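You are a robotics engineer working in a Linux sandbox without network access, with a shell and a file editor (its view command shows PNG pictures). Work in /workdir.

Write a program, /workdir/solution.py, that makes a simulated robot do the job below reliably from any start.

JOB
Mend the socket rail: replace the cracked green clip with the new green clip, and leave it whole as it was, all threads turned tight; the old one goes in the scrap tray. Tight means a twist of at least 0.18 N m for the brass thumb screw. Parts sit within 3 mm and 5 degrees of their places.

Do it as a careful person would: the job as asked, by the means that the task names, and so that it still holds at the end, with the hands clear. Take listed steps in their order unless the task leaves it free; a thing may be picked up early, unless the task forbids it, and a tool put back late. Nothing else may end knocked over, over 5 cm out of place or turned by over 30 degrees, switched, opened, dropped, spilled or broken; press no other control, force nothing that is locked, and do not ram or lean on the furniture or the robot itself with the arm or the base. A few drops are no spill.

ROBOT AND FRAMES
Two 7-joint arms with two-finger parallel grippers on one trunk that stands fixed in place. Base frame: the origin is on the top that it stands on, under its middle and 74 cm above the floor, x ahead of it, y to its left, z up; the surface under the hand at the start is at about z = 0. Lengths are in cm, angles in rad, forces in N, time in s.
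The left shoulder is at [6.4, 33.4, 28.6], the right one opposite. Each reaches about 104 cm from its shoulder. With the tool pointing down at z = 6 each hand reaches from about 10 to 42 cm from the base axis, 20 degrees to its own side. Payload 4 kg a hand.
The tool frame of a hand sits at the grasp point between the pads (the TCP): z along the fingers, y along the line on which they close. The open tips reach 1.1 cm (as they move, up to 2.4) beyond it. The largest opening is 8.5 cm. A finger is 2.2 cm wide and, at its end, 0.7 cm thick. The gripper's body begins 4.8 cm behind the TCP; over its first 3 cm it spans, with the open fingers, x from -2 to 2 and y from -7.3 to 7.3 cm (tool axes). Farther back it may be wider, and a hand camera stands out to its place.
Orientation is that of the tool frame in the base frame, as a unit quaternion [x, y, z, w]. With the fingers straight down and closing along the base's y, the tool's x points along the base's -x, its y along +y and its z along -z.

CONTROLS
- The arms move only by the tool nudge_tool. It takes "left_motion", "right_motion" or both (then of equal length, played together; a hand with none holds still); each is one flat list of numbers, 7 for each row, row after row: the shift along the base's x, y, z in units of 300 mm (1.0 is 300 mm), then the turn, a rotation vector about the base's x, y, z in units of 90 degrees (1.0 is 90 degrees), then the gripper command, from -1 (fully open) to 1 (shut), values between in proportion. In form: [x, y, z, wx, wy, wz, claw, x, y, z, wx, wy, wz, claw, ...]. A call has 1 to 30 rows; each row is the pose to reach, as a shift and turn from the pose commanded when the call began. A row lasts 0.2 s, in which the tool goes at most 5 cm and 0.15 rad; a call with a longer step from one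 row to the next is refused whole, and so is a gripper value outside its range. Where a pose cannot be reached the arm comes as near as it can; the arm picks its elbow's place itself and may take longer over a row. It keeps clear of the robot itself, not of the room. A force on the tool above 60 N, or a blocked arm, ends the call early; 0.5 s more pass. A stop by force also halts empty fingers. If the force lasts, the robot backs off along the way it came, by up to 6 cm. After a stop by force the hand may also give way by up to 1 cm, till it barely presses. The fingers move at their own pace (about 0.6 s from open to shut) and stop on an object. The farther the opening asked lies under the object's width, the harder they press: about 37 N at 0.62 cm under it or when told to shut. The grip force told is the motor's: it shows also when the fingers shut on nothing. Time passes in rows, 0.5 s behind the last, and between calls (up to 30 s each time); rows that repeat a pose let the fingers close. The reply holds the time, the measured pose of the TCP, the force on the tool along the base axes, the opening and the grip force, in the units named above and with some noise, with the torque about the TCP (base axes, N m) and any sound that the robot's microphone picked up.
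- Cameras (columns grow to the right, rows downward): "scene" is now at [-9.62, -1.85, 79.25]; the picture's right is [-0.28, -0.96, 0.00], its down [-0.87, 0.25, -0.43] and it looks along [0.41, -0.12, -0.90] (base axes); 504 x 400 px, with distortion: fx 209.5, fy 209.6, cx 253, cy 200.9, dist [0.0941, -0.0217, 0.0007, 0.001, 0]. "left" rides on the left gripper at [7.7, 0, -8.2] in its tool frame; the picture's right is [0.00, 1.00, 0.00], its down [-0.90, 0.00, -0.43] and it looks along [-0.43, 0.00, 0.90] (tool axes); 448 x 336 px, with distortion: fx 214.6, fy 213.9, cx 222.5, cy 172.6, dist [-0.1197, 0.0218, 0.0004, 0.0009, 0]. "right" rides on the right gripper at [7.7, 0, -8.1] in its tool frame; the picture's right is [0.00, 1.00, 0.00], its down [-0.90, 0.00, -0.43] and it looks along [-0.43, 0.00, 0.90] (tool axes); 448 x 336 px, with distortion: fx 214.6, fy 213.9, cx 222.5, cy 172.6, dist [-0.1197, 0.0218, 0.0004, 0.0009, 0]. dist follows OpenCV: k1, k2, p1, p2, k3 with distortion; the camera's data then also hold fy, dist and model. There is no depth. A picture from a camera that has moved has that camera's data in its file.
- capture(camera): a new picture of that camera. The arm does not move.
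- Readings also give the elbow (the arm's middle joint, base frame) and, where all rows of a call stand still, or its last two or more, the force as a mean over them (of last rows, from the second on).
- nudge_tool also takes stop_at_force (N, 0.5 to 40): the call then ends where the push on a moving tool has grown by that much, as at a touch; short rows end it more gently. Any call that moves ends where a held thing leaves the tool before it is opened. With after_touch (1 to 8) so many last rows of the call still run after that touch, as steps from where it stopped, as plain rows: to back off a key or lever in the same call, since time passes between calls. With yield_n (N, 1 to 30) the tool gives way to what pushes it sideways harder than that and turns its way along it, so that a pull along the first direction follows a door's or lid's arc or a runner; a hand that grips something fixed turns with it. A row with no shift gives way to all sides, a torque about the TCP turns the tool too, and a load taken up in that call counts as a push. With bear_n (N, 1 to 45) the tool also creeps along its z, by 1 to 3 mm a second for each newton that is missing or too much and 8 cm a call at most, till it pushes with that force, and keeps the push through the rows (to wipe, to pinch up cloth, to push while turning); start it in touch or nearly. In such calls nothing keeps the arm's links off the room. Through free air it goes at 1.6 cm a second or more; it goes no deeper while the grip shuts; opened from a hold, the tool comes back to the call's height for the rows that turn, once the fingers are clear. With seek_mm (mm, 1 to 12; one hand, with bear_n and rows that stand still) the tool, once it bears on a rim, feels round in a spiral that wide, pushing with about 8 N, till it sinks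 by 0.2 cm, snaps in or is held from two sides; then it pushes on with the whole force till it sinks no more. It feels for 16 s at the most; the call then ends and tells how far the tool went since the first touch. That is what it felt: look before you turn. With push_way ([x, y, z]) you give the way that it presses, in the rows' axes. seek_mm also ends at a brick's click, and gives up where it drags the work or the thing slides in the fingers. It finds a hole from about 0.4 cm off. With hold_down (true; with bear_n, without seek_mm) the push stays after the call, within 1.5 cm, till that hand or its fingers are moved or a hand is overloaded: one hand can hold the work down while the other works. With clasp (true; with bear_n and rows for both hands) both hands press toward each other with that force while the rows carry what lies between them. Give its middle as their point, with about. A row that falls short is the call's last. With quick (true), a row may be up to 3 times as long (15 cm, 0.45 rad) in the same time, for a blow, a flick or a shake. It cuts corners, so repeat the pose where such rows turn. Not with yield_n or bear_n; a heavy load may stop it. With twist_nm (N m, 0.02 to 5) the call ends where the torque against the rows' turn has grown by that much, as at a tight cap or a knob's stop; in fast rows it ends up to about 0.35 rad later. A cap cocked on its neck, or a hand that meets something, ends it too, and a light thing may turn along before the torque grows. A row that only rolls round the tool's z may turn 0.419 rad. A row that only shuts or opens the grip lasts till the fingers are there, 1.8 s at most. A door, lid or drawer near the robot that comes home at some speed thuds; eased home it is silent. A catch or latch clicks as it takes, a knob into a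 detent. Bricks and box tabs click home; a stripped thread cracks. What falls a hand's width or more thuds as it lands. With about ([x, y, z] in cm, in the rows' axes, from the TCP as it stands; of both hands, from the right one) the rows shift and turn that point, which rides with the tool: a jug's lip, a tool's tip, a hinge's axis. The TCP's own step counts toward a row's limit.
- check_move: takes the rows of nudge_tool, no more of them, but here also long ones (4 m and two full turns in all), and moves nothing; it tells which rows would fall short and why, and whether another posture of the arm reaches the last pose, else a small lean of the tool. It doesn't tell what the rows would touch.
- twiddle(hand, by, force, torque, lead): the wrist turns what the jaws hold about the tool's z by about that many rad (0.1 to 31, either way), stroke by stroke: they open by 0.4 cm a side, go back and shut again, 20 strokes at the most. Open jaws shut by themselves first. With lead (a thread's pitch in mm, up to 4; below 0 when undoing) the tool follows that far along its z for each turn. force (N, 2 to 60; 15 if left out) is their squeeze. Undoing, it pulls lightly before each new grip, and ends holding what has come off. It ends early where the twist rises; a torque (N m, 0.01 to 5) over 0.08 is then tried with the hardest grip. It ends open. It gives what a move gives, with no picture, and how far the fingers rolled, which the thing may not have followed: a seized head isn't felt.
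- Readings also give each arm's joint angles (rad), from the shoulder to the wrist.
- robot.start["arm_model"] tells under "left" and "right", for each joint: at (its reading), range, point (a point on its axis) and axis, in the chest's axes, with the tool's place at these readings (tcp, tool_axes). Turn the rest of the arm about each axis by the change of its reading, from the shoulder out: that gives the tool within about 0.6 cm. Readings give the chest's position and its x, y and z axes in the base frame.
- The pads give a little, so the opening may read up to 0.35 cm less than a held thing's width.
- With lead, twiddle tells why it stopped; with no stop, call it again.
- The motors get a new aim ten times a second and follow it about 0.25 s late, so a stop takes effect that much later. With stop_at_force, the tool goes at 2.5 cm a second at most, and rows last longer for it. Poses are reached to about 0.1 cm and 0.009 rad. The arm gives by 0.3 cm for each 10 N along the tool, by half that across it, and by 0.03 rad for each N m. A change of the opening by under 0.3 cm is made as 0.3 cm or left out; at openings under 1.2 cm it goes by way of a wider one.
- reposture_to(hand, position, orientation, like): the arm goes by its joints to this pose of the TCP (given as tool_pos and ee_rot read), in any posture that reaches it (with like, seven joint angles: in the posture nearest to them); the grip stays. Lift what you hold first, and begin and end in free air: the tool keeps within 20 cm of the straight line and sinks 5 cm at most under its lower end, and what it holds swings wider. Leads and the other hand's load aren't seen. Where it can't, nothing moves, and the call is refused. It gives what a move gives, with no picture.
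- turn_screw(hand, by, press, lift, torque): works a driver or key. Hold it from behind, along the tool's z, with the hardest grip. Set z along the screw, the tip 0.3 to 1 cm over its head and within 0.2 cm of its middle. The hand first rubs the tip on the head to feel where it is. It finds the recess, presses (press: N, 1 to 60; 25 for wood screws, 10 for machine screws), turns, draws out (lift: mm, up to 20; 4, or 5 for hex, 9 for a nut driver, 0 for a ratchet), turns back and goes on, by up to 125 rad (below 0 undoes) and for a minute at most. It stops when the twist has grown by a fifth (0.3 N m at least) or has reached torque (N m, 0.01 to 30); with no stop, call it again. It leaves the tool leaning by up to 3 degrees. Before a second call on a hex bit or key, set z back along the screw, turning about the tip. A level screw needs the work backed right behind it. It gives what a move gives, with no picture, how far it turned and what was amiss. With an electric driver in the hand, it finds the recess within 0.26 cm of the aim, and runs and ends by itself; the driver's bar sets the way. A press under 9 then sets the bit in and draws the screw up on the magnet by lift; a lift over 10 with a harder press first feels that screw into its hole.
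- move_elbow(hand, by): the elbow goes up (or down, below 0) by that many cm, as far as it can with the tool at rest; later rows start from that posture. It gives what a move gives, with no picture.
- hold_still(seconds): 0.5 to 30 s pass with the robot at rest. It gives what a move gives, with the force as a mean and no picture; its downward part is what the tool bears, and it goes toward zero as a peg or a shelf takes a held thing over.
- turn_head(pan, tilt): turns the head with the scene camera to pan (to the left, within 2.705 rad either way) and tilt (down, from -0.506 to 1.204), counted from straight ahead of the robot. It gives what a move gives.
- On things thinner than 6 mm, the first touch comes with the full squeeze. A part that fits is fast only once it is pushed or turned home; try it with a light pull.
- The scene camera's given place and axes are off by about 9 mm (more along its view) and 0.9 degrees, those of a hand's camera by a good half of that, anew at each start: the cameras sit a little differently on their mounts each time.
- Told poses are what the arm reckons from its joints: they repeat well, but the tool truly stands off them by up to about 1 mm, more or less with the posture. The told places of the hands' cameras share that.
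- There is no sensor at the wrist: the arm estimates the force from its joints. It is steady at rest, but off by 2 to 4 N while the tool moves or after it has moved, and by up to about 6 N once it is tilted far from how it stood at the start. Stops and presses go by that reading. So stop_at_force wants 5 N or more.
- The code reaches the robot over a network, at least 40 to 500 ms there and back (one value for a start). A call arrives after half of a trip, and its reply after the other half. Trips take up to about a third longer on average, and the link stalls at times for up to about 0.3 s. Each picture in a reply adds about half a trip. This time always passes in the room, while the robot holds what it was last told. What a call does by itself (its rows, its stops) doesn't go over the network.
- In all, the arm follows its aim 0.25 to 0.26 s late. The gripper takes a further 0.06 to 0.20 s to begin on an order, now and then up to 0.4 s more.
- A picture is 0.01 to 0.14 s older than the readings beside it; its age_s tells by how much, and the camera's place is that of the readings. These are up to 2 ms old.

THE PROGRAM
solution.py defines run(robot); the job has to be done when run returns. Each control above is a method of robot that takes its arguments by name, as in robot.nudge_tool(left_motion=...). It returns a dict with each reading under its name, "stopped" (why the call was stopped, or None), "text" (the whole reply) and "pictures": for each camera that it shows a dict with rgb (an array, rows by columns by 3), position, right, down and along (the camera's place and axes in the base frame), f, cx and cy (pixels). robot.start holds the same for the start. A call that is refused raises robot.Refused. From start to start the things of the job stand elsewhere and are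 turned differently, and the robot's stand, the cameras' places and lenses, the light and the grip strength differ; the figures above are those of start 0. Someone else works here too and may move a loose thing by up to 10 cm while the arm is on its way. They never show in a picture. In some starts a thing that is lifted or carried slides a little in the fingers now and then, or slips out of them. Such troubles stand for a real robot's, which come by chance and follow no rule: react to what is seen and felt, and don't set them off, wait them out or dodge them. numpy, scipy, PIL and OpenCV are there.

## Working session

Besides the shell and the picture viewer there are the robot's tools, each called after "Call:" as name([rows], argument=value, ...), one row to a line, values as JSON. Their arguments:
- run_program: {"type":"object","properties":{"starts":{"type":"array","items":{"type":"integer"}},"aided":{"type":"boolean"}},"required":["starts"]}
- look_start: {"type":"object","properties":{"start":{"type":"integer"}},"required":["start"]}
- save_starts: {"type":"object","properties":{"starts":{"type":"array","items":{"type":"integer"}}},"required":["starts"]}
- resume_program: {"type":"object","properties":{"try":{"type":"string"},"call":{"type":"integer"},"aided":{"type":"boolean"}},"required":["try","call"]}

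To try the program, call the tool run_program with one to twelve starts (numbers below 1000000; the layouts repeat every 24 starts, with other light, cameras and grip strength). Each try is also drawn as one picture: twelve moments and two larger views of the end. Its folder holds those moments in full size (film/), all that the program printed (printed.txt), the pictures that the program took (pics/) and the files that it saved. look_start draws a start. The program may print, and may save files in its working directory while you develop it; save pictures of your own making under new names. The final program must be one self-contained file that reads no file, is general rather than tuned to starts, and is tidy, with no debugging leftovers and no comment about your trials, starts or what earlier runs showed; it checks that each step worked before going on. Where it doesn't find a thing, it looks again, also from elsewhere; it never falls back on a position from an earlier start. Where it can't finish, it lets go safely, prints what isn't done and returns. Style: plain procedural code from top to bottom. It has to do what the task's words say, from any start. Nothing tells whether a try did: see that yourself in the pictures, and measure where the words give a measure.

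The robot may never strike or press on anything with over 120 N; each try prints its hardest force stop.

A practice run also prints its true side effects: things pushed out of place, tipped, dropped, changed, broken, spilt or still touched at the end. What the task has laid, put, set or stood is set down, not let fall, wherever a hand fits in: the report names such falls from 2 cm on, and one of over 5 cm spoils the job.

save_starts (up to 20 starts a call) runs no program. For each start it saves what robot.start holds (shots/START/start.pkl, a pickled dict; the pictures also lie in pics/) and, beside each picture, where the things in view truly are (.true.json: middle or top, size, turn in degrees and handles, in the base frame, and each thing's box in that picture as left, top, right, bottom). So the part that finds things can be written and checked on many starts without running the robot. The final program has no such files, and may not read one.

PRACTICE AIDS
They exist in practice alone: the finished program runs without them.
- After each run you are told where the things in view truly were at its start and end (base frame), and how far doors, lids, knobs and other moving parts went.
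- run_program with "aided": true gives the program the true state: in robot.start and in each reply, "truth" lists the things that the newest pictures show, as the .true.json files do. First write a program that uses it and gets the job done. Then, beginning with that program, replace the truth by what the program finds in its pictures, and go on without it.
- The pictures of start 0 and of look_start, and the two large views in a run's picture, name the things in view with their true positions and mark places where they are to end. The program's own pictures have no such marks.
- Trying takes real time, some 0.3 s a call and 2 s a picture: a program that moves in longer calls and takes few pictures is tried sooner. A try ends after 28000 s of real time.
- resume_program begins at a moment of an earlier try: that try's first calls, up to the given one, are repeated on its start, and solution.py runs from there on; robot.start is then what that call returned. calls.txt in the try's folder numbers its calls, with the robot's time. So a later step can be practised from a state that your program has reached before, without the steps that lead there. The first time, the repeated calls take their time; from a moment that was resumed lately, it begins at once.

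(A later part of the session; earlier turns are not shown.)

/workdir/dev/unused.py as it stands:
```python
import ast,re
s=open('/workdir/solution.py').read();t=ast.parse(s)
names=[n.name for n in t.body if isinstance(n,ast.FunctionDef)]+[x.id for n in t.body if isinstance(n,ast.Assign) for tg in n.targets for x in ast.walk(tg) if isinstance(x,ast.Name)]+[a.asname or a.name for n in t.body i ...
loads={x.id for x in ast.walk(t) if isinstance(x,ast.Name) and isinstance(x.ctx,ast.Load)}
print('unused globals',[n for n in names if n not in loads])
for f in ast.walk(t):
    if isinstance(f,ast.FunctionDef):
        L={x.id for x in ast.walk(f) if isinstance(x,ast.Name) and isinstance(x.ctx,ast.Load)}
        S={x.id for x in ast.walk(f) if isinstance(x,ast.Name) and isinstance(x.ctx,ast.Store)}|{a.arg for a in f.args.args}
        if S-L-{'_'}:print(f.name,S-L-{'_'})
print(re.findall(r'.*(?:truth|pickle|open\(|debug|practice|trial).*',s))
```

```bash
cd /workdir; cat src/e_job.py
```

```text
# ---------------------------------------------------------------- the steps of the job

def find_board(w, view):
    guess = spot(w, view, 'board', pose(30, 0, 0, -np.pi / 2), 65)
    board, support = (None, 0) if guess is None else fit(w, view, 'board', guess, 1.0)
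    if support < 0.6:
        return False
    lane = grid(np.arange(3, 17, 0.5), (-1, 0, 1), [BOARD_TOP + 1])
    boards = board @ pose(yaw=np.array([0, np.pi]))
    bare = sample(tint(view, 'wood'), project(view, apply(boards, lane))).mean(1)
    note(w, 'board', boards[bare.argmax()])
    for name, along in [*SEATS.items(), ('hole', HOLE)]:
        note(w, name, on_rail(w, along), 'board')
    for clip, colour in zip(SEATS, SOCKETS):
        note(w, colour + ' socket', where(w, clip) @ pose(z=CLIP_TOP), clip)
    note(w, 'screw', on_rail(w, HOLE) @ pose(z=-HANGS['stop']), 'stop')
    return True


def survey(w):
    """Find everything, first roughly from the head and then closely, and calibrate the cameras."""
    open_views = {hand: [new_view(w, hand, w.told['pictures'][hand])] for hand in HANDS}
    for hand in HANDS:
        glide(w, hand, pose(z=max(34 - where(w, hand)[2, 3], 0)) @ where(w, hand), 3)
    pan, tilt = w.told['head pan, tilt']
    for turn in (0, 0.4, -0.4, 0.9, -0.9):
        if turn:
            w.told = w.robot.turn_head(pan=pan + turn, tilt=tilt)
        view = capture(w, 'scene')
        if ('board' in w.on or find_board(w, view)) and see(w, view, 'leaflet', 50):
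            break
    else:
        raise RuntimeError('the board or the leaflet beside it is nowhere to be seen')
    for name in ('tray', 'new'):
        see(w, view, name, 70)

    # There is a wall behind the leaflet; whichever way it runs, all that is known so far is on this side of it.
    angles = yaw_of(where(w, 'leaflet')) + np.pi / 2 + np.linspace(-0.5, 0.5, 7)
    w.wall_normals = np.c_[np.cos(angles), np.sin(angles)]
    robot = TRUNK + arm_solids(w, 'left') + arm_solids(w, 'right')
    w.wall_offsets = np.vstack([corners(w, name)[:, :2] @ w.wall_normals.T for name in w.on]
                               + [solid.corners[:, :2] @ w.wall_normals.T + solid.skin for solid in robot]).max(0) + 2

    rough = where(w, 'board')
    for hand in sorted(HANDS, key=lambda hand: -norm(rough[:2, 3] - SHOULDER[hand][:2])):
        for skip in (0, 5, 10, 15):
            visit(w, rough[:2, 3], 20, [hand], skip)
            open_views[hand].append(capture(w, hand))
            if calibrate(w, hand, open_views[hand]):
                break
        else:
            raise RuntimeError(f'the {hand} camera does not make out its fingers')
    search(w, 'board')
    correction = where(w, 'board') @ inv(rough)
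    if near(where(w, 'board'), rough, 5, 0.1):
        w.trim['scene'] = inv(view.eye) @ correction @ view.eye
        for name in {'leaflet', 'tray', 'new'} & set(w.on):
            note(w, name, correction @ where(w, name))
    for name in ('tray', 'new'):
        search(w, name)


def fetch_new_clip(w):
    """Stand the new clip beside the rail's open end, where it can be given the socket and be put on the rail."""
    places, distance = free_places(w, 'new', on_rail(w, ENTRY)[:3, 3])
    extra = distance / 6 + norm(places[:, :3, 3] - where(w, 'new')[:3, 3], axis=1) / 15
    for name, up in (('new', pose()), ('green socket', pose(z=CLIP_TOP))):
        costs = effort(w, name, np.r_[[on_rail(w, ENTRY)], places] @ up)
        extra = extra + (costs[..., :1] + costs[..., 1:]).min((0, 1))
    carry(w, 'new', 'table', lambda: places, extra)


def wind_wrist(w, hand, angle):
    """Roll the upright tool until the wrist stands at that angle from the middle of its range.

    An arm that is all folded up or stretched out has no room for turning, so there the tool leans a little.
    """
    tool, by = where(w, hand), angle - WRIST_SENSE[hand] * w.told[hand + '_joint angles'][6]
    tools = pose(*tool[:3, 3], yaw_of(tool) - np.linspace(0, by, int(abs(by) / 0.12) + 2)) @ DOWN
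    pivot, span = pose(*tool[:3, 3], to_arm(hand, tools)[0, 0]), stretch(hand, tools)[0]
    tools = pivot @ pose(pitch=(np.clip(span, 26, 72) - span) / WRIST) @ inv(pivot) @ tools
    follow(w, hand, np.r_[line(tool, tools[0], 1), tools[1:]])
    raise_elbow(w, hand)


def twiddle(w, hand, by, **limit):
    """Turn the screw between the fingers by an angle, or until a stop. Gives how far it went, and what stopped it."""
    way, turned = float(np.sign(by)), 0
    for _ in range(12):
        if w.told[hand + '_grip_force'] < 5:
            wind_wrist(w, hand, -1.5 * way)
        w.told = w.robot.twiddle(hand=hand, by=way * min(abs(by) - turned, 12), lead=way, force=25, **limit)
        w.jaws[hand] = max(w.told[hand + '_gripper_width'] - SQUEEZE * (w.told[hand + '_grip_force'] > 5), 0)
        if w.jaws[hand] == 0:
            raise RuntimeError('the thumb screw has got out of the fingers')
        turned += abs(w.told['fingers rolled'])
        if w.told['stopped'] or turned > abs(by) - 0.5:
            break
    return turned, w.told['stopped'] or ''


def unscrew(w, grip):
    """Turn the screw out of its thread. It is free, and stays held, once a light pull leaves the board behind."""
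    hand = grip.hand
    for by in (THREAD + 2, 8, 8, 8):
        if 'come off' in twiddle(w, hand, -2)[1] or 'come off' in twiddle(w, hand, -by, torque=TIGHT / 2)[1]:
            return
        start = where(w, hand)
        set_jaws(w, hand, grip.width - SQUEEZE)
        glide(w, hand, pose(z=0.55) @ start, 0.1)
        if holding(w, grip) and w.told[hand + '_ft_force'][2] > -4.7:
            return
        glide(w, hand, start, 0.1)
    raise RuntimeError('the thumb screw does not come out')


def draw_board_back(w, grip):
    """If the board has been pushed out of its place, draw it back by the screw that sits in it."""
    shift = (w.hole_at_first - where(w, 'hole'))[:2, 3]
    if norm(shift) > 0.35:
        set_jaws(w, grip.hand, grip.width - SQUEEZE)
        start = where(w, grip.hand)
        glide(w, grip.hand, pose(*shift) @ start, 0.15, stop_at_force=15)
        note(w, 'board', pose(*(where(w, grip.hand) - start)[:2, 3]) @ where(w, 'board'))
        set_jaws(w, grip.hand, grip.width + SLACK)


def screw_in(w, grip):
    """Start the screw and turn it in. True if it ran the length of its thread and then stands firm against a twist."""
    follow(w, grip.hand, where(w, grip.hand) @ pose(z=0.15, yaw=np.linspace(0.1, 1, 10)))
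    total, _ = twiddle(w, grip.hand, 2)
    draw_board_back(w, grip)
    for _ in range(4):
        turned, reason = twiddle(w, grip.hand, max(1.4 * THREAD - total, 1), torque=TIGHT)
        total += turned
        if 'torque' not in reason:
            break
        if turned < 0.3:
            return total > 0.75 * THREAD
    return False


def take_screw(w, along):
    grip = take(w, 'screw', lambda: [on_rail(w, along)], sliding=True)
    if grip is None:
        raise RuntimeError('the thumb screw is out of reach')
    return grip


def off_knob(w, hand, place):
    """The level shift from the knob of the held screw to a place."""
    return pose(*(place - where(w, hand) @ pose(z=1.2))[:2, 3])


def push_screw(w, hand, along):
    """Slide the end stop along the rail by the held screw, whose tip hangs just over the board, and lower the tip."""
    target = off_knob(w, hand, on_rail(w, along)) @ where(w, hand)
    if not glide(w, hand, target, 0.4, stop_at_force=12):
        target = where(w, hand)
    glide(w, hand, pose(z=-0.4) @ target, 0.1)


def leave_screw(w, grip, depth=0.0):
    """Let go of the screw, which stands in the end stop, and unwind the wrist."""
    along = along_rail(w, grip.hand)
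    note(w, 'stop', on_rail(w, along) @ inv(SCREW_IN_STOP))
    note(w, 'screw', on_rail(w, along) @ pose(z=-depth), 'stop')
    withdraw(w, grip.hand, grip.width)
    wind_wrist(w, grip.hand, 0)


def undo_screw(w):
    """Undo the screw and, without taking it out of the end stop, draw the stop off the rail by it."""
    for _ in range(3):
        grip = take_screw(w, HOLE + 3)
        unscrew(w, grip)
        if engaged(w, 'stop'):
            note(w, 'board', inv(off_knob(w, grip.hand, where(w, 'hole'))) @ where(w, 'board'))
            w.hole_at_first = where(w, 'hole')
        push_screw(w, grip.hand, HOLE + 3)
        leave_screw(w, grip)
        see(w, search(w, 'board'), 'stop', 6)
        if along_rail(w, 'stop') > ENTRY:
            return
    raise RuntimeError('the end stop does not come off the rail')


def set_stop_aside(w):
    places, distance = free_places(w, 'stop', on_rail(w, 17)[:3, 3])
    crowding = np.maximum(11 - norm(places[:, :3, 3] - where(w, 'new')[:3, 3], axis=1), 0)
    carry(w, 'stop', 'table', lambda: places, distance / 8 + crowding)


def slide_clips_off(w):
    slide(w, 'blue', 18.3)
    slide(w, 'orange', 14.3)
    slide(w, 'cracked', ENTRY)


def move_socket(w):
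    carry(w, 'green socket', 'new', lambda: [where(w, 'new') @ pose(z=CLIP_TOP)])


def scrap_old_clip(w):
    carry(w, 'cracked', 'tray', lambda: where(w, 'tray') @ pose(z=TOPS['tray'], yaw=np.arange(12) * np.pi / 6))


def slide_clips_on(w):
    carry(w, 'new', 'board', lambda: [on_rail(w, ENTRY)])
    if w.on['green socket'] != 'new':
        move_socket(w)
    for name, along in RETURNS.items():
        slide(w, name, along)


def refit_stop(w):
    """Stand the end stop behind the rail. If the screw leans in it, lifting the stop once more sets it upright."""
    for _ in range(3):
        hand = carry(w, 'stop', 'board', lambda: [on_rail(w, 12.6)])
        if not look(w, hand, 'screw'):
            recover(w, 'stop')
        elif norm((w.at['screw'] - SCREW_IN_STOP)[:2, 3]) < 0.35:
            return


def tighten_screw(w):
    """Push the end stop home by its screw, and turn the screw into its hole until it is tight."""
    for _ in range(3):
        grip = take_screw(w, HOLE)
        glide(w, grip.hand, pose(z=0.3) @ where(w, grip.hand))
        push_screw(w, grip.hand, HOLE)
        if screw_in(w, grip):
            leave_screw(w, grip, HANGS['stop'])
            return
        unscrew(w, grip)
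        push_screw(w, grip.hand, HOLE + 5)
        leave_screw(w, grip)
        refit_stop(w)
    raise RuntimeError('the thumb screw does not take its thread')


def check_rail(w):
    """Look over the rail. A clip that its neighbours now hide counts as where it was seen when it went on."""
    view = search(w, 'board')
    for name, along in (*RETURNS.items(), ('screw', HOLE)):
        see(w, view, name)
        if norm((where(w, name) - on_rail(w, along))[:2, 3]) > 0.7:
            raise RuntimeError(f'the {TITLES[name]} is not in its place')


def clear_hands(w):
    for hand in HANDS:
        park(w, hand)


def let_go(w):
    """Set down whatever a hand still holds, right where it is, and lift the hand off it."""
    for hand in HANDS:
        if w.told[hand + '_grip_force'] > 8:
            glide(w, hand, pose(z=2.2 - where(w, hand)[2, 3]) @ where(w, hand), 0.3, stop_at_force=7)
        if where(w, hand)[2, 3] < 9:
            withdraw(w, hand, w.told[hand + '_gripper_width'])


STEPS = [('find the things', survey), ('undo the thumb screw', undo_screw), ('set the end stop aside', set_stop_aside),
         ('slide the clips off', slide_clips_off), ('fetch the new clip', fetch_new_clip),
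         ('move the socket to the new clip', move_socket), ('scrap the cracked clip', scrap_old_clip),
         ('slide the clips on', slide_clips_on), ('put the end stop back', refit_stop),
         ('tighten the thumb screw', tighten_screw), ('check the rail', check_rail),
         ('take the hands clear', clear_hands)]


def run(robot):
    w = SimpleNamespace(robot=robot, told=robot.start, on={}, at={}, jaws=dict.fromkeys(HANDS, WIDE_OPEN),
                        parked=dict.fromkeys(HANDS, False), trim=dict.fromkeys(HANDS + ('scene',), np.eye(4)))
    for number, (_, step) in enumerate(STEPS):
        try:
            step(w)
        except (RuntimeError, robot.Refused) as trouble:
            print(f'Stopped because {trouble}. Not done:', '; '.join(title for title, _ in STEPS[number:]))
            let_go(w)
            return
    print('The socket rail is mended.')
```

```bash
cd /workdir; cat src/b_vision.py
```

```text
# ---------------------------------------------------------------- seeing

# A hue has four channels, each a mix of the logs of R, G and B, less the table's.
# A colour is a range (low, high, softness) in some of them.
RED, YELLOW, LIGHT, WARM = range(4)
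CHANNELS = np.array([(1, -1, 0), (0, 1, -1), (1 / 3, 1 / 3, 1 / 3), (1.1, 0.1, -0.9)], np.float32)
COLOURS = {
    'wood': {RED: (0.12, 1, 0.16), YELLOW: (-0.25, 0.34, 0.2), LIGHT: (-3, 0.4, 0.3)},
    'green': {RED: (-2, -0.18, 0.2), YELLOW: (-0.2, 1.5, 0.2), LIGHT: (-3, 1, 0.3)},
    'blue': {RED: (-2, 0.1, 0.2), YELLOW: (-2.5, -0.2, 0.3), LIGHT: (-3, 1, 0.3)},
    'orange': {RED: (0.25, 2, 0.2), WARM: (0.42, 4, 0.4)},
    'brass': {RED: (-0.2, 0.62, 0.2), YELLOW: (0.4, 3.5, 0.3), LIGHT: (-3, 1, 0.3)},
    'grey': {RED: (-0.2, 0.4, 0.2), WARM: (-1.2, -0.27, 0.25)},
    'black': {RED: (-0.6, 0.4, 0.3), YELLOW: (-0.6, 0.4, 0.3), LIGHT: (-5, -0.85, 0.7)},
    'shade': {LIGHT: (-5, -1.6, 1)},
    'paper': {RED: (-0.1, 0.1, 0.1), YELLOW: (-0.2, -0.02, 0.09), LIGHT: (-0.7, 1.5, 0.3)},
    'steel': {RED: (-0.16, -0.015, 0.05), YELLOW: (-0.28, 0.02, 0.1), LIGHT: (-1.6, 1.5, 0.3)},
}
COLOUR_OF = {'board': 'wood', 'stop': 'grey', 'screw': 'brass', 'tray': 'steel', 'leaflet': 'paper', 'blue': 'blue',
             'orange': 'orange', 'cracked': 'green', 'new': 'green', 'green socket': 'shade', 'hole': 'shade'}

GLARE = 0.25  # pixels by which the bright surroundings eat into a dark thing

# The outline of a wide open finger and its links as the hand's camera sees it, in the tool frame.
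FINGER = [[(-0.88, 4.17, -2.83), (-0.87, 4.17, 0.87), (1.06, 4.14, 0.85), (1.04, 5.03, 0.85), (0.72, 5.13, 0.46)],
          [(0.84, 5.53, -0.3), (0.92, 5.47, -2.26)],
          [(1.45, 5.15, -3.06), (1.45, 5.29, -3.17), (1.46, 5.42, -3.44)],
          [(0.98, 5.95, -3.3), (0.96, 6.59, -3.52)],
          [(1.52, 6.72, -3.67), (1.48, 6.87, -3.71), (1.42, 7.29, -4.07)]]


def new_view(w, camera, picture):
    eye = pose(*picture['position'])
    eye[:3, :3] = Rotation.from_matrix(np.c_[picture['right'], picture['down'], picture['along']]).as_matrix()
    rgb = np.asarray(picture['rgb'], np.float32)
    hue = np.log(cv2.GaussianBlur(rgb, (0, 0), 0.7) + 6) @ CHANNELS.T
    hue -= np.median(hue[hue[..., LIGHT] >= np.median(hue[..., LIGHT])], 0)
    return SimpleNamespace(camera=camera, eye=eye @ w.trim[camera], rgb=rgb, hue=hue,
                           focal=np.array([picture['f'], picture.get('fy', picture['f'])]),
                           centre=np.array([picture['cx'], picture['cy']]), dist=picture.get('dist', [0] * 5))


def capture(w, camera):
    return new_view(w, camera, w.robot.capture(camera=camera)['pictures'][camera])


def project(view, points):
    local = (points - view.eye[:3, 3]) @ view.eye[:3, :3]
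    depth = np.maximum(local[..., 2], 0.5 * np.hypot(local[..., 0], local[..., 1]) + 1e-6)
    x, y = local[..., 0] / depth, local[..., 1] / depth
    k1, k2, p1, p2, k3 = view.dist
    r2 = x * x + y * y
    gain = 1 + r2 * (k1 + r2 * (k2 + r2 * k3)) + 2 * (p1 * y + p2 * x)
    return np.stack([x * gain + p2 * r2, y * gain + p1 * r2], -1) * view.focal + view.centre


def sample(image, pixels, outside=0.0):
    return map_coordinates(image, [pixels[..., 1], pixels[..., 0]], order=1, cval=outside)


def tint(view, colour):
    """For each pixel, from 0 to 1, how much it has that colour."""
    inside = [np.minimum(view.hue[..., channel] - low, high - view.hue[..., channel]) / softness
              for channel, (low, high, softness) in COLOURS[colour].items()]
    glint = colour == 'brass' and view.rgb[..., 1] > 245
    return np.clip(np.min(inside, 0) + 0.5, glint, 1)


def paint(view, clouds, grow=0):
    """The pixels that the convex hulls of these clouds of points cover."""
    mask = np.zeros(view.rgb.shape[:2], np.float32)
    for points in clouds:
        ahead = points[(points - view.eye[:3, 3]) @ view.eye[:3, 2] > 0.5]
        if len(ahead) > 2:
            cv2.fillConvexPoly(mask, cv2.convexHull(np.round(project(view, ahead)).astype(np.int32)), 1)
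    return cv2.dilate(mask, np.ones((2 * grow + 1,) * 2))


def clouds_of(name, place):
    return [apply(place, solid.corners) for solid in SHAPES[name]]


def hidden(w, view, name, place=None):
    """The pixels that tell nothing about a thing: the robot, other things, and what it carries if it is at `place`."""
    solids = TRUNK + [solid for hand in HANDS if hand != view.camera for solid in arm_solids(w, hand)]
    ball = grid(*[(-1, -0.4, 0.4, 1)] * 3)
    ball *= 0.85 / norm(ball, axis=1)[:, None]
    clouds = [(solid.corners[:, None] + solid.skin * ball).reshape(-1, 3) for solid in solids]
    if view.camera in HANDS:
        y = w.told[view.camera + '_gripper_width'] / 2
        z = finger_reach(2 * y)
        pad = np.vstack([grid((-1.1, 1.1), (y, y + 0.8), (z, z - 5)), grid((-0.7, 0.7), [y + 1.4], (z - 1, z - 5))])
        links = np.vstack([grid((-1.9, 1.9), (y - 0.1, y + 3), [z - 4.2]), grid((-1.9, 1.9), (0.6, 7), [-7.5])])
        palm = grid((-2.8, 2.8), (0, 4), (-5.2, -7.5))
        clouds += [apply(where(w, view.camera), part * (1, side, 1))
                   for part in (pad, links, palm) for side in (-1, 1)]
    for other in set(w.on) - {'board', 'hole'}:
        if rides(w, name, other) or (name, other) == ('cracked', 'tray'):
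            continue
        if not rides(w, other, name):
            clouds += clouds_of(other, where(w, other))
        elif place is not None:
            clouds += clouds_of(other, place @ inv(where(w, name)) @ where(w, other))
    return paint(view, clouds, grow=3)


def spot(w, view, name, around, spread):
    """Coarse search: the pose within `spread` of `around` at which a thing best covers its colour, or None."""
    solid = SHAPES[name][0]
    margin = np.clip(solid.half[1] / 3, 0.7, 1.0)
    ring = grid(*[np.linspace(-1, 1, 9)] * 2, [0])
    ring = ring[abs(ring).max(1) == 1]
    colour = cv2.morphologyEx(tint(view, COLOUR_OF[name]), cv2.MORPH_CLOSE, np.ones((5, 5)))
    evidence = (colour - 0.5) * (1 - hidden(w, view, name))

    def along_ring(size):
        return sample(evidence, project(view, apply(places @ solid.middle, ring * size)))

    steps = np.arange(-spread, spread, 1.5 * margin)
    seeds = grid(steps, steps)
    seeds = seeds[norm(seeds, axis=1) < spread] + around[:2, 3]
    places = pose(*seeds.T, around[2, 3])
    filled = np.maximum(along_ring(0.6 * solid.half[1]), 0).mean(1)
    order = np.argsort(along_ring(1.4 * solid.half[0]).mean(1) / 2 - filled)
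    seeds = seeds[order[filled[order] > 0.12][:1500]]
    if len(seeds) == 0:
        return None
    turn = 1.5 * margin / solid.half[0]
    yaws = yaw_of(around) + np.arange(-np.pi / 2, np.pi / 2, turn)
    guesses = np.c_[np.repeat(seeds, len(yaws), 0), np.tile(yaws, len(seeds))]
    for scale in (0.7, 0.5, 0.3, 0.15, 0):
        places = pose(guesses[:, 0], guesses[:, 1], around[2, 3], guesses[:, 2])
        score = np.mean(along_ring(solid.half - margin) - along_ring(solid.half + margin), 1)
        best = np.argsort(-score)[:12]
        guesses = (guesses[best, None] + grid(*[(-1, 0, 1)] * 3) * scale * (margin, margin, turn)).reshape(-1, 3)
    return places[best[0]] if score[best[0]] > 0.27 else None


def trace(line, step):
    """Points along a polyline, each with a second point just ahead of it."""
    run = np.r_[0, np.cumsum(norm(np.diff(line, axis=0), axis=1))]
    at = np.arange(step / 2, run[-1] - 0.02, step)[:, None] + (0, 0.01)
    return np.stack([np.interp(at, run, axis) for axis in np.transpose(line)], -1)


def outline(w, view, name, place):
    """The silhouette of a thing at a pose, anticlockwise in the picture, in the thing's own frame."""
    solid = SHAPES[name][0]
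    rays = apply(place, solid.corners) - view.eye[:3, 3]
    ring = ConvexHull(rays[:, :2] / -rays[:, 2:]).vertices
    points = trace(solid.corners[np.r_[ring, ring[0]]], 0.07 * np.sqrt(solid.half[0]))
    if name in CLIPS and engaged(w, name):
        points[(abs(points[:, 0, 1]) < 1) & (points[:, 0, 2] < RAIL_TOP), :, 2] = RAIL_TOP
    if name == 'board':  # its short ends count fourfold, since they alone tell where it is lengthwise
        points = np.repeat(points, 1 + 3 * np.isclose(abs(points[:, 0, 0]), solid.half[0]), 0)
    return points


def edges(view, colour, blind, points, radius):
    """Where the colour ends, within `radius` pixels of each traced point: pixels, normals, in view, found."""
    pixels = project(view, points)
    along = pixels[:, 1] - pixels[:, 0]
    normals = np.c_[-along[:, 1], along[:, 0]] / (norm(along, axis=1)[:, None] + 1e-9)
    steps = np.arange(-radius - 3, radius + 3.01, 0.25)
    strips = pixels[:, :1] + normals[:, None] * steps[:, None]
    share = sample(colour, strips)
    rgb = np.stack([sample(view.rgb[..., k], strips) for k in range(3)], -1)
    covered = sample(blind, strips, 1) > 0
    fall = (share[:, :-20] - share[:, 20:]) * ~covered[:, 10:-10]
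    slope = norm(rgb[:, 14:-6] - rgb[:, 6:-14], axis=2)
    peak = np.argmax(fall ** 5 * slope, 1)
    window = abs(np.arange(fall.shape[1]) - peak[:, None]) <= 8
    peak = np.argmax(slope * window, 1)
    weight = slope ** 4 * (abs(np.arange(fall.shape[1]) - peak[:, None]) <= 4) + 1e-9
    offset = weight @ steps[10:-10] / weight.sum(1) + GLARE
    found = np.max(fall * window, 1) > 0.3
    return pixels[:, 0] + normals * offset[:, None], normals, ~covered[:, len(steps) // 2], found


def align(view, colour, blind, trace_at, guess, axes, doubt, radii):
    """Fit an outline to the picture. `doubt` is how far the pose may be off, as pose() values in `axes`.

    Gives the pose, and the share of the outline in view that lies on an edge.
    """
    free = np.flatnonzero(doubt)
    scales = np.diag(doubt)[free]
    relative = inv(axes) @ guess
    shift = np.zeros(len(free))

    def placed(values):
        return axes @ pose(*(values @ scales)) @ relative

    def misfit(values):
        return np.sum((project(view, apply(placed(values), points[:, 0])) - pixels) * normals, 1)

    for radius in radii:
        points = trace_at(placed(shift))
        pixels, normals, shown, found = edges(view, colour, blind, apply(placed(shift), points), radius)
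        shift = least_squares(lambda values: np.r_[misfit(values)[found & shown], np.tile(values, 9) * 0.2], shift,
                              loss='cauchy', f_scale=radius / 3, max_nfev=12).x
    matched = found & shown & (abs(misfit(shift)) < 1.5)
    return placed(shift), matched.sum() / max(shown.sum(), 20, len(shown) / 5)


def fit(w, view, name, guess, doubt=0.5):
    """Fine search: the pose of a resting thing near `guess`, and from 0 to 1 how well the picture bears it out."""
    half, blind = SHAPES[name][0].half, hidden(w, view, name, guess)
    freedom = np.array((1, 0.3, 0, 0, 0, 0) if engaged(w, name) else (1, 1, 0, 0.5 / half[0], 0, 0))
    if name == 'board':  # it may shift lengthwise only if a short end is in view, and not at a grazing angle
        rim = outline(w, view, name, guess)[:, 0]
        ends = apply(guess, rim[np.isclose(abs(rim[:, 0]), half[0])] * (1.02, 1, 1))
        sight = view.eye[:3, 3] - ends
        ends = ends[sight[:, 2] > 0.5 * abs(sight @ guess[:3, 0])]
        freedom[0] = np.sum(sample(blind, project(view, ends), 1) == 0) > 16
    first = np.clip(round(1.5 * doubt * view.focal[0] / norm(guess[:3, 3] - view.eye[:3, 3])), 4, 30)
    return align(view, tint(view, COLOUR_OF[name]), blind, lambda at: outline(w, view, name, at), guess,
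                 pose(*guess[:3, 3], yaw_of(guess)), doubt * freedom, (first, first // 2 + 1, 3, 2))


def patches(solid, faces=(-1, 0, 1)):
    """Points spread evenly over a solid's bottom (-1), sides (0) and top (1), and their normals."""
    hull = ConvexHull(solid.corners)
    a, b, c = solid.corners[hull.simplices.T]
    areas = norm(np.cross(b - a, c - a), axis=1) / 2 * np.isin(hull.equations[:, 2].round(), faces)
    run = np.arange(0.05, areas.sum(), 0.1)
    k = np.searchsorted(areas.cumsum(), run)
    out, across = np.sqrt((areas.cumsum()[k] - run) / areas[k]), np.arange(len(k)) * 0.618 % 1
    return a[k] + out[:, None] * (b[k] - a[k] + across[:, None] * (c[k] - b[k])), hull.equations[k, :3]


def markings(w, name):
    """The coloured surfaces by which a part is known however it lies: colour, points, normals."""
    if name == 'green socket':
        return [('green', *patches(drum(2.2, 1.2, pose(z=1.4)), [0])), ('shade', *patches(SHAPES[name][0], [1]))]
    if name == 'screw':
        return [(colour, *patches(solid)) for colour, solid in zip(('brass', 'brass', 'steel'), SHAPES[name])]
    head = [('brass', *patches(drum(2.6, 1.6, SCREW_IN_STOP @ pose(z=2.6))))] if name == w.on['screw'] else []
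    return [(COLOUR_OF[name], *patches(solid)) for solid in SHAPES[name]] + head


def sunk(w, name, places):
    """How deep a part would be inside the table or the board at each of these poses."""
    points = np.concatenate(clouds_of(name, inv(where(w, 'board')) @ places), -2)
    in_board = np.min(SHAPES['board'][0].half * (1, 1, 2) - abs(points), -1)
    return np.maximum(in_board, -points[..., 2]).max(-1, initial=0)


def lie_of(w, views, name):
    """The pose, turned any way at all, at which a part best covers its colours, and how well it or its body shows."""
    marks, chance = markings(w, name), np.random.default_rng(0)
    shown = [1 - hidden(w, view, name) for view in views]
    layers = [(view, (tint(view, colour) - 0.55) * mask, points, normals)
              for colour, points, normals in marks for view, mask in zip(views, shown)]
    middle = pose(*marks[0][1].mean(0))

    def cover(middles, count=len(layers)):
        places, total = middles @ inv(middle), 0
        for view, evidence, points, normals in layers[:count]:
            sight = (inv(middles) @ view.eye)[..., :3, 3]
            facing = np.maximum(sight @ normals.T, 0) / norm(sight, axis=-1, keepdims=True)
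            total += np.sum(facing * sample(evidence, project(view, apply(places, points))), -1)
        return total / sum(len(points) for _, _, points, _ in layers) - 0.03 * sunk(w, name, places) ** 2

    steps = np.arange(-25, 25, 0.5)
    seeds = grid(steps, steps, np.arange(1, 6, 0.5)) + where(w, name)[:3, 3] * (1, 1, 0)
    votes = sum(sample(cv2.blur(evidence.clip(0), (17, 17)).clip(0) ** 0.5, project(view, seeds))
                for view, evidence, _, _ in layers[:len(views)])
    quarters = chance.uniform(-2, 2, (3, 3000))
    quarters[1:, ::2] = quarters[1:, ::2].round()  # every other guess lies square on the table
    guesses = pose(*seeds[np.argsort(-votes)[:100].repeat(30)].T, *quarters * np.pi / 2)
    guesses = guesses[np.argsort(-cover(guesses))[:40]]
    for scale in np.geomspace(0.5, 0.03, 30):
        tries = guesses[:, None] @ pose(*chance.normal(size=(6, 40, 12)) * scale * np.linspace(0, 1, 12))
        guesses = tries[np.arange(40), cover(tries).argmax(1)]
    best = guesses[cover(guesses).argmax()]
    return best @ inv(middle), max(cover(best), cover(best, len(views)))


def calibrate(w, hand, views):
    """Find how a hand's camera really sits from the outline of the open fingers, which all its views share."""
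    view = SimpleNamespace(**vars(views[-1]))
    view.rgb = np.mean([each.rgb for each in views], 0)
    view.hue = np.mean([each.hue for each in views], 0)
    lines = [np.array(line)[::-side] * (1, side, 1) for line in FINGER for side in (1, -1)]
    points = np.vstack([trace(line, 0.04)[2:-2] for line in lines])
    tool, black = where(w, hand), tint(view, 'black')
    seen, support = align(view, black, 0 * black, lambda at: points, tool, view.eye,
                          (0.4, 0.4, 0.6, 0.01, 0.01, 0.01), (24, 18, 12, 8, 4, 2, 2))
    if support > 0.85:
        w.trim[hand] = inv(view.eye) @ tool @ inv(seen) @ view.eye
    return support > 0.85
```

```bash
cd /workdir; cat src/[a-e]_*.py > solution.py; python -m py_compile solution.py; awk 'length>120' solution.py; python dev/unused.py; ls runs | tail -20; cat dev/lg.sh; cat mk.sh; cat dev/xdrop.py; cat fk.sh
```

```text
unused globals []
[]
050_start568
051_start554
052_start2
052_start5
052_start9
053_start1
053_start14
053_start20
053_start9
054_start1
054_start11
054_start14
054_start18
054_start7
055_start0
055_start13
055_start2
055_start3
055_start6
055_start9
for s in "$@"; do echo == $s; sed -n '/STEP set the end/,$p' runs/${s/_/_start}/log.txt | grep -E 'LIE|WAY|KNOB True|MESSED|DROPPED|approach [a-z]|NOTHELD|STOP ' | sed 's/ f \[.*STOP stopped in row//; s/(right hand): //; s/(left hand): //; s/the force on the tool.*/force/; s/ yaw -*[0-9]* TRUE/ T/; s/^ *[0-9.]* *//; s/LIE //; s/score //; s/approach //; s/nudge //' | sed -E 's/ \[[^]]*\] lean/ l/g; s/T \(\[[^]]*\],/T(/g; s/.right., /R/; s/.left., /L/' | cut -c1-95 | uniq | paste -sd'|' ; done
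cat src/[a-z]_*.py > solution.py; [ -n "$1" ] && echo "$1" >> solution.py; python -m py_compile solution.py
# practice only: open the fingers in mid-carry at given board-frame spots, to exercise the recovery
_travel=travel
def travel(w,hand,goal,opening=None):
    held=[n for n in w.on if w.on[n]==hand]
    if held and DROPS.get(held[0]):
        x,y=DROPS[held[0]].pop(0);p=apply(where(w,'board'),[(x,y,0)])[0];T=where(w,hand)
        up=max(0,goal[2,3]-T[2,3]);glide(w,hand,pose(z=up)@T)
        glide(w,hand,pose(*(p-where(w,held[0])[:3,3])[:2])@where(w,hand));j=w.jaws[hand]
        set_jaws(w,hand,j+1.8);glide(w,hand,pose(z=1.5)@where(w,hand));set_jaws(w,hand,j);_log('DROPPED',held[0]);return False
    return _travel(w,hand,goal,opening)
export OMP_NUM_THREADS=1 OPENBLAS_NUM_THREADS=1; python dev/fake.py $(seq 0 11) > /tmp/f1.txt 2>&1 & python dev/fake.py $(seq 12 23) > /tmp/f2.txt 2>&1; wait; cat /tmp/f1.txt /tmp/f2.txt | sed 's/Not done.*//; s/The socket rail is mended.//' | paste - - | cut -c1-300
```

```bash
cd /workdir; cat src/z_dev.py; ls runs/055_start9; grep -n -i "blocked" runs/055_start9/log.txt | cut -c1-330 | head -20
```

```text
# ================= DEV HOOKS (logging only) =================
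import pickle, os, sys, traceback, time
_LOG = open('log.txt', 'w', buffering=1); _N = [0]; _T = {}; _W = [None]
_TN = {'board': 'socket rail board', 'cracked': 'cracked green clip', 'new': 'green clip', 'stop': 'end stop', 'screw': 'brass thumb screw',
       **{c: c + ' clip' for c in ('red', 'white', 'yellow', 'orange', 'blue')}, **{c + ' socket': c + '-banded socket' for c in SOCKETS}}
def _log(*a):
    print('%6.1f' % (_W[0].told['t'] if _W[0] else 0), *a, file=_LOG)
def _r(v, n=2):
    return np.round(np.asarray(v, float), n).tolist()
def _err(w, name):
    if name not in w.on: return ''
    P = where(w, name); rel = inv(where(w, 'board')) @ P if 'board' in w.on and name != 'board' else P
    s = 'at %s y%.1f' % (_r(rel[:3, 3]), np.degrees(yaw_of(rel))) + (' lean%.0f' % np.degrees(lean_of(P)) if lean_of(P) > .01 else '')
    t = _T.get(_TN.get(name))
    if t:
        c = corners(w, name); m = P[:3, 3] + P[:3, 2] * max(x.corners[:, 2].max() for x in SHAPES[name]) / 2
        s += ' ERR %s dz %.2f dyaw %.1f tilt %s' % (_r(m[:2] - t['centre'][:2]), c[:, 2].min() - t['foot_top_z'][0], (np.degrees(yaw_of(P)) - t['yaw'] + 90) % 180 - 90, t['tilt'])
    return s
def _swing(told, h):
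    T = where(SimpleNamespace(told=told), h); a = T[:3, 3] - WRIST * T[:3, 2] - SHOULDER[h]; a /= norm(a)
    e = np.array(told[h + '_elbow']) - SHOULDER[h]; s = np.cross([0, 0, 1], a); s /= norm(s)
    return np.degrees(np.arctan2(e @ s, e @ np.cross(a, s)))
class _Spy:
    def __init__(s, r): s.r = r; s.start = r.start; s.Refused = r.Refused; s.n = 0
    def __getattr__(s, k):
        def call(**a):
            out = getattr(s.r, k)(**a); s.n += 1
            if k == 'capture':
                t = out.get('truth') or []
                _T.clear(); _T.update({x['name']: x for x in (t.get('things', t) if isinstance(t, dict) else t)})
                s.pic = out['pictures'][a['camera']]
                return out
            h = a.get('hand') or ('left' if 'left_motion' in a else 'right')
            extra = [x for x in out['text'].split('\n') if not x.startswith(('left_', 'right_', 't:', 'chest', 'head', 'truth', 'left joints allow', 'right joints allow'))]
            who = [f.name for f in traceback.extract_stack()[-7:-1] if f.name not in ('follow', 'wrapped', 'glide')][-2:]
            if h + '_tool_pos' in out:
                print('%6.1f' % out['t'], '   #%d' % s.n, k[:5], h[0], '/'.join(who), _r(out[h + '_tool_pos']), 'f', _r(out[h + '_ft_force'], 1), 'w', out[h + '_gripper_width'], out[h + '_grip_force'],
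                  'sw%.0f' % _swing(out, h), 'q7 %.2f' % out[h + '_joint angles'][6], ('STOP ' + out['stopped']) if out['stopped'] else '', ('!! ' + str(extra)) if extra else '', file=_LOG)
            return out
        return call
def _wrap(name, before=None, after=None):
    f = globals().get(name)
    if f is None: return
    def wrapped(w, *a, **k):
        _W[0] = w
        if before: before(w, *a, **k)
        r = f(w, *a, **k)
        if after: after(r, w, *a, **k)
        return r
    globals()[name] = wrapped
def _state(w):
    d = {k: v for k, v in vars(w).items() if k != 'robot'}; d['told'] = {k: v for k, v in w.told.items() if k != 'pictures'}
    return d
def _cap(r, w, camera):
    _N[0] += 1; os.makedirs('v', exist_ok=True)
    pickle.dump(dict(w=_state(w), pic=dict(w.robot.pic), camera=camera, truth=dict(_T), call=w.robot.n), open('v/%03d.pkl' % _N[0], 'wb'))
_wrap('capture', None, _cap)
def _extra(r, w, hand, opening):
    if w.told[hand + '_grip_force'] > 8: capture(w, hand); _log('  inhand v%d' % _N[0])
_wrap('set_jaws', None, _extra)
_SUP = []
_wrap('fit', None, lambda r, w, *a, **k: _SUP.append(round(float(r[1]), 2)))
_wrap('see', lambda *a, **k: _SUP.clear(), lambda r, w, view, name, *a, **k: _log('  see v%d' % _N[0], view.camera[0], name, 'ok' if r else 'MISS', _SUP, _err(w, name)))
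_wrap('calibrate', None, lambda r, w, hand, *a: _log('calibrate', hand, r, _r(w.trim[hand][:3, 3]), _r(np.degrees(Rotation.from_matrix(w.trim[hand][:3, :3]).as_rotvec()))))
_wrap('route', None, lambda r, w, hand, *a: r is None and _log('NOROUTE', hand))
_wrap('follow', None, lambda r, w, hand, tools, *a, **k: (not r or apart(where(w, hand), tools[-1])[0] > .15) and _log('SHORT' if not r else 'off', _r(apart(where(w, hand), tools[-1]), 3)))
_wrap('approach', None, lambda r, w, name, *a, **k: _log('approach', name, r and (r.hand, round(np.degrees(yaw_of(r.grasp))), round(np.degrees(np.arcsin(r.grasp[2, 0]))))))
_wrap('holding', None, lambda r, w, grip: r or _log('NOTHELD', grip.name, w.told[grip.hand + '_gripper_width']))
def _lie(r, w, views, name):
    P = r[0]; t = _T.get(_TN[name]); m = P[:3, 3] + P[:3, 2] * max(x.corners[:, 2].max() for x in SHAPES[name]) / 2
    _log('LIE v%d' % _N[0], name, 'score %.3f' % r[1], _r(m), 'lean %.0f yaw %.0f' % (np.degrees(lean_of(P)), np.degrees(yaw_of(P))), 'TRUE', t and (t['centre'], t['tilt'], t['yaw']))
_wrap('lie_of', None, _lie)
for _n in ('search', 'carry', 'slide', 'recover'):
    _wrap(_n, lambda w, name, *a, _n=_n, **k: _log(_n.upper(), name))
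def _step(title, f):
    def g(w):
        _W[0] = w; _log('STEP', title, 'call', w.robot.n); pickle.dump(_state(w), open('state%d.pkl' % w.robot.n, 'wb')); f(w)
    return title, g
STEPS = [_step(*s) for s in STEPS]
_run = run
def run(robot):
    try:
        if robot.start['t'] > 1:
            import glob
            for f in sorted(glob.glob('/workdir/runs/*/state*.pkl'))[::-1]:
                d = pickle.load(open(f, 'rb'))
                if abs(d['told']['t'] - robot.start['t']) < 8 and all(norm(np.subtract(d['told'][h + '_tool_pos'], robot.start[h + '_tool_pos'])) < .3 for h in HANDS): break
            else: print('no state'); return
            title = [l for l in open(os.path.dirname(f) + '/log.txt') if 'STEP' in l and l.split()[-1] == f.split('state')[-1][:-4]][0]
            k = [t in title for t, _ in STEPS].index(True); d.pop('told')
            STEPS[:k] = [('load', lambda w: vars(w).update(d))]
        _run(_Spy(robot))
    except Exception: print(traceback.format_exc()[-900:])
calls.txt
film
film.png
log.txt
pics
printed.txt
solution.py
state0.pkl
state194.pkl
state299.pkl
state30.pkl
state60.pkl
v
290: 658.3    #256 nudge r travel/travel [25.33, 17.38, 18.35] f [-0.7, -0.1, -1.7] w 8.53 0.1 sw-52 q7 1.69 STOP stopped in row 7 (right hand): the arm was blocked; the commanded pose is now the measured one !! ['the right upper arm leant on something, up to 48 N', 'hardest press of base, trunk or arm so far: 37 N', 'stops so f
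293: 661.6    #258 nudge r travel/travel [20.73, 13.09, 19.05] f [-1.5, 1.9, 0.3] w 8.53 0.0 sw-42 q7 1.97 STOP stopped in row 5 (right hand): the arm was blocked (upper arm on something outside); the commanded pose is now the measured one !! ['the right upper arm leant on something, up to 26 N', 'hardest press of base, trunk or
366: 765.4    #317 nudge r travel/travel [33.61, -0.32, 30.2] f [2.2, 1.3, 0.5] w 4.76 0.0 sw-28 q7 2.54 STOP stopped in row 5 (right hand): the arm was blocked; the commanded pose is now the measured one !! ['the right upper arm leant on something, up to 53 N', 'hardest press of base, trunk or arm so far: 37 N', 'stops so far: 
391: 809.1    #342 nudge r travel/travel [18.54, 6.18, 20.94] f [-0.8, 0.9, 0.5] w 4.76 0.2 sw-96 q7 2.94 STOP stopped in row 5 (right hand): the arm was blocked (forearm on something outside); the commanded pose is now the measured one !! ['the right forearm leant on something, up to 22 N', 'hardest press of base, trunk or arm 
393: 810.2    #343 move_ r travel/raise_elbow [17.95, 6.34, 20.67] f [0.5, -0.2, 0.6] w 4.76 0.0 sw-91 q7 2.96 STOP stopped (right hand): the arm was blocked; the commanded pose is now the measured one !! ['right hand out of reach, approached as far as the arm can: row 1', 'the right forearm leant on something, up to 38 N', 'har
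443: 897.8    #385 nudge r release/withdraw [26.49, 24.26, 8.41] f [-1.3, 2.0, 0.0] w 6.37 0.0 sw-53 q7 1.17 STOP stopped in row 6 (right hand): the arm was blocked (upper arm on something outside); the commanded pose is now the measured one !! ['the right upper arm leant on something, up to 69 N', 'hardest press of base, trunk 
450: 905.0    #390 nudge r travel/travel [30.0, 17.71, 17.07] f [-0.9, 1.2, -0.5] w 8.53 0.1 sw-42 q7 1.47 STOP stopped in row 5 (right hand): the arm was blocked (upper arm on something outside); the commanded pose is now the measured one !! ['the right upper arm leant on something, up to 29 N', 'hardest press of base, trunk or
453: 907.8    #392 nudge r travel/travel [27.01, 15.19, 18.12] f [-1.0, 0.7, -1.1] w 8.53 0.0 sw-40 q7 1.60 STOP stopped in row 4 (right hand): the arm was blocked (upper arm on something outside); the commanded pose is now the measured one !! ['the right upper arm leant on something, up to 24 N', 'hardest press of base, trunk o
476: 951.8    #415 nudge r travel/travel [18.25, 6.16, 21.21] f [0.1, 1.1, -0.3] w 8.53 0.1 sw-101 q7 2.91 STOP stopped in row 6 (right hand): the arm was blocked (forearm on something outside); the commanded pose is now the measured one !! ['the right forearm leant on something, up to 26 N', 'hardest press of base, trunk or arm
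478: 953.1    #416 move_ r travel/raise_elbow [17.77, 6.3, 21.02] f [1.3, 0.1, -0.1] w 8.53 0.0 sw-89 q7 2.97 STOP stopped (right hand): the arm was blocked (forearm on something outside); the commanded pose is now the measured one !! ['right hand out of reach, approached as far as the arm can: row 1', 'the right forearm leant o
523:1031.8    #455 nudge r travel/travel [27.88, 23.82, 9.61] f [0.5, 2.1, 0.0] w 6.32 0.6 sw-54 q7 1.23 STOP stopped in row 3 (right hand): the arm was blocked (upper arm on something outside); the commanded pose is now the measured one !! ['the right upper arm leant on something, up to 70 N', 'hardest press of base, trunk or a
526:1035.2    #457 nudge r travel/travel [23.84, 18.29, 14.53] f [0.6, 0.9, -0.4] w 6.32 0.0 sw-48 q7 1.42 STOP stopped in row 5 (right hand): the arm was blocked (upper arm on something outside); the commanded pose is now the measured one !! ['the right upper arm leant on something, up to 59 N', 'hardest press of base, trunk or
529:1038.5    #459 nudge r travel/travel [20.26, 13.18, 14.82] f [1.2, 1.3, -2.3] w 6.32 0.0 sw-43 q7 1.71 STOP stopped in row 6 (right hand): the arm was blocked (upper arm on something outside); the commanded pose is now the measured one !! ['the right upper arm leant on something, up to 63 N', 'hardest press of base, trunk or
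578:1130.7    #504 nudge r set_down/lower [24.81, 26.36, 4.44] f [-4.0, 3.0, 2.3] w 4.99 17.8 sw-51 q7 1.39 STOP stopped in row 7 (right hand): the arm was blocked (upper arm on something outside); the commanded pose is now the measured one !! ['the right upper arm leant on something, up to 64 N', 'hardest press of base, trunk o
580:1132.0    #505 nudge r set_down/lower [24.42, 26.44, 5.11] f [0.5, -2.1, -6.0] w 4.99 18.1 sw-53 q7 1.33 STOP stopped in row 4 (right hand): the arm was blocked (upper arm on something outside); the commanded pose is now the measured one !! ['the right upper arm leant on something, up to 61 N', 'hardest press of base, trunk 
582:1133.3    #506 nudge r travel/travel [24.14, 26.54, 5.52] f [-1.6, 2.3, -1.2] w 4.99 17.9 sw-53 q7 1.31 STOP stopped in row 4 (right hand): the arm was blocked (upper arm on something outside); the commanded pose is now the measured one !! ['the right upper arm leant on something, up to 71 N', 'hardest press of base, trunk o
588:1139.7    #511 nudge r set_down/lower [25.0, 26.1, 4.04] f [1.2, 0.5, -4.6] w 4.99 18.5 sw-50 q7 1.37 STOP stopped in row 7 (right hand): the arm was blocked (upper arm on something outside); the commanded pose is now the measured one !! ['the right upper arm leant on something, up to 69 N', 'hardest press of base, trunk or 
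590:1141.5    #512 nudge r set_down/lower [24.86, 26.13, 4.6] f [1.3, -0.7, -4.9] w 4.99 17.8 sw-52 q7 1.33 STOP stopped in row 3 (right hand): the arm was blocked (upper arm on something outside); the commanded pose is now the measured one !! ['the right upper arm leant on something, up to 62 N', 'hardest press of base, trunk o
625:1207.0    #547 nudge r travel/travel [32.42, -5.12, 31.98] f [0.2, 0.8, -0.3] w 6.32 0.0 sw-26 q7 2.92 STOP stopped in row 5 (right hand): the arm was blocked (upper arm on something outside); the commanded pose is now the measured one !! ['the right upper arm leant on something, up to 56 N', 'hardest press of base, trunk or
628:1212.3    #549 nudge r travel/travel [32.58, -3.3, 30.54] f [-0.4, 1.5, 0.5] w 6.32 0.1 sw-24 q7 3.01 STOP stopped in row 4 (right hand): the arm was blocked; the commanded pose is now the measured one !! ['the right upper arm leant on something, up to 20 N', 'hardest press of base, trunk or arm so far: 69 N', 'stops so far:
```

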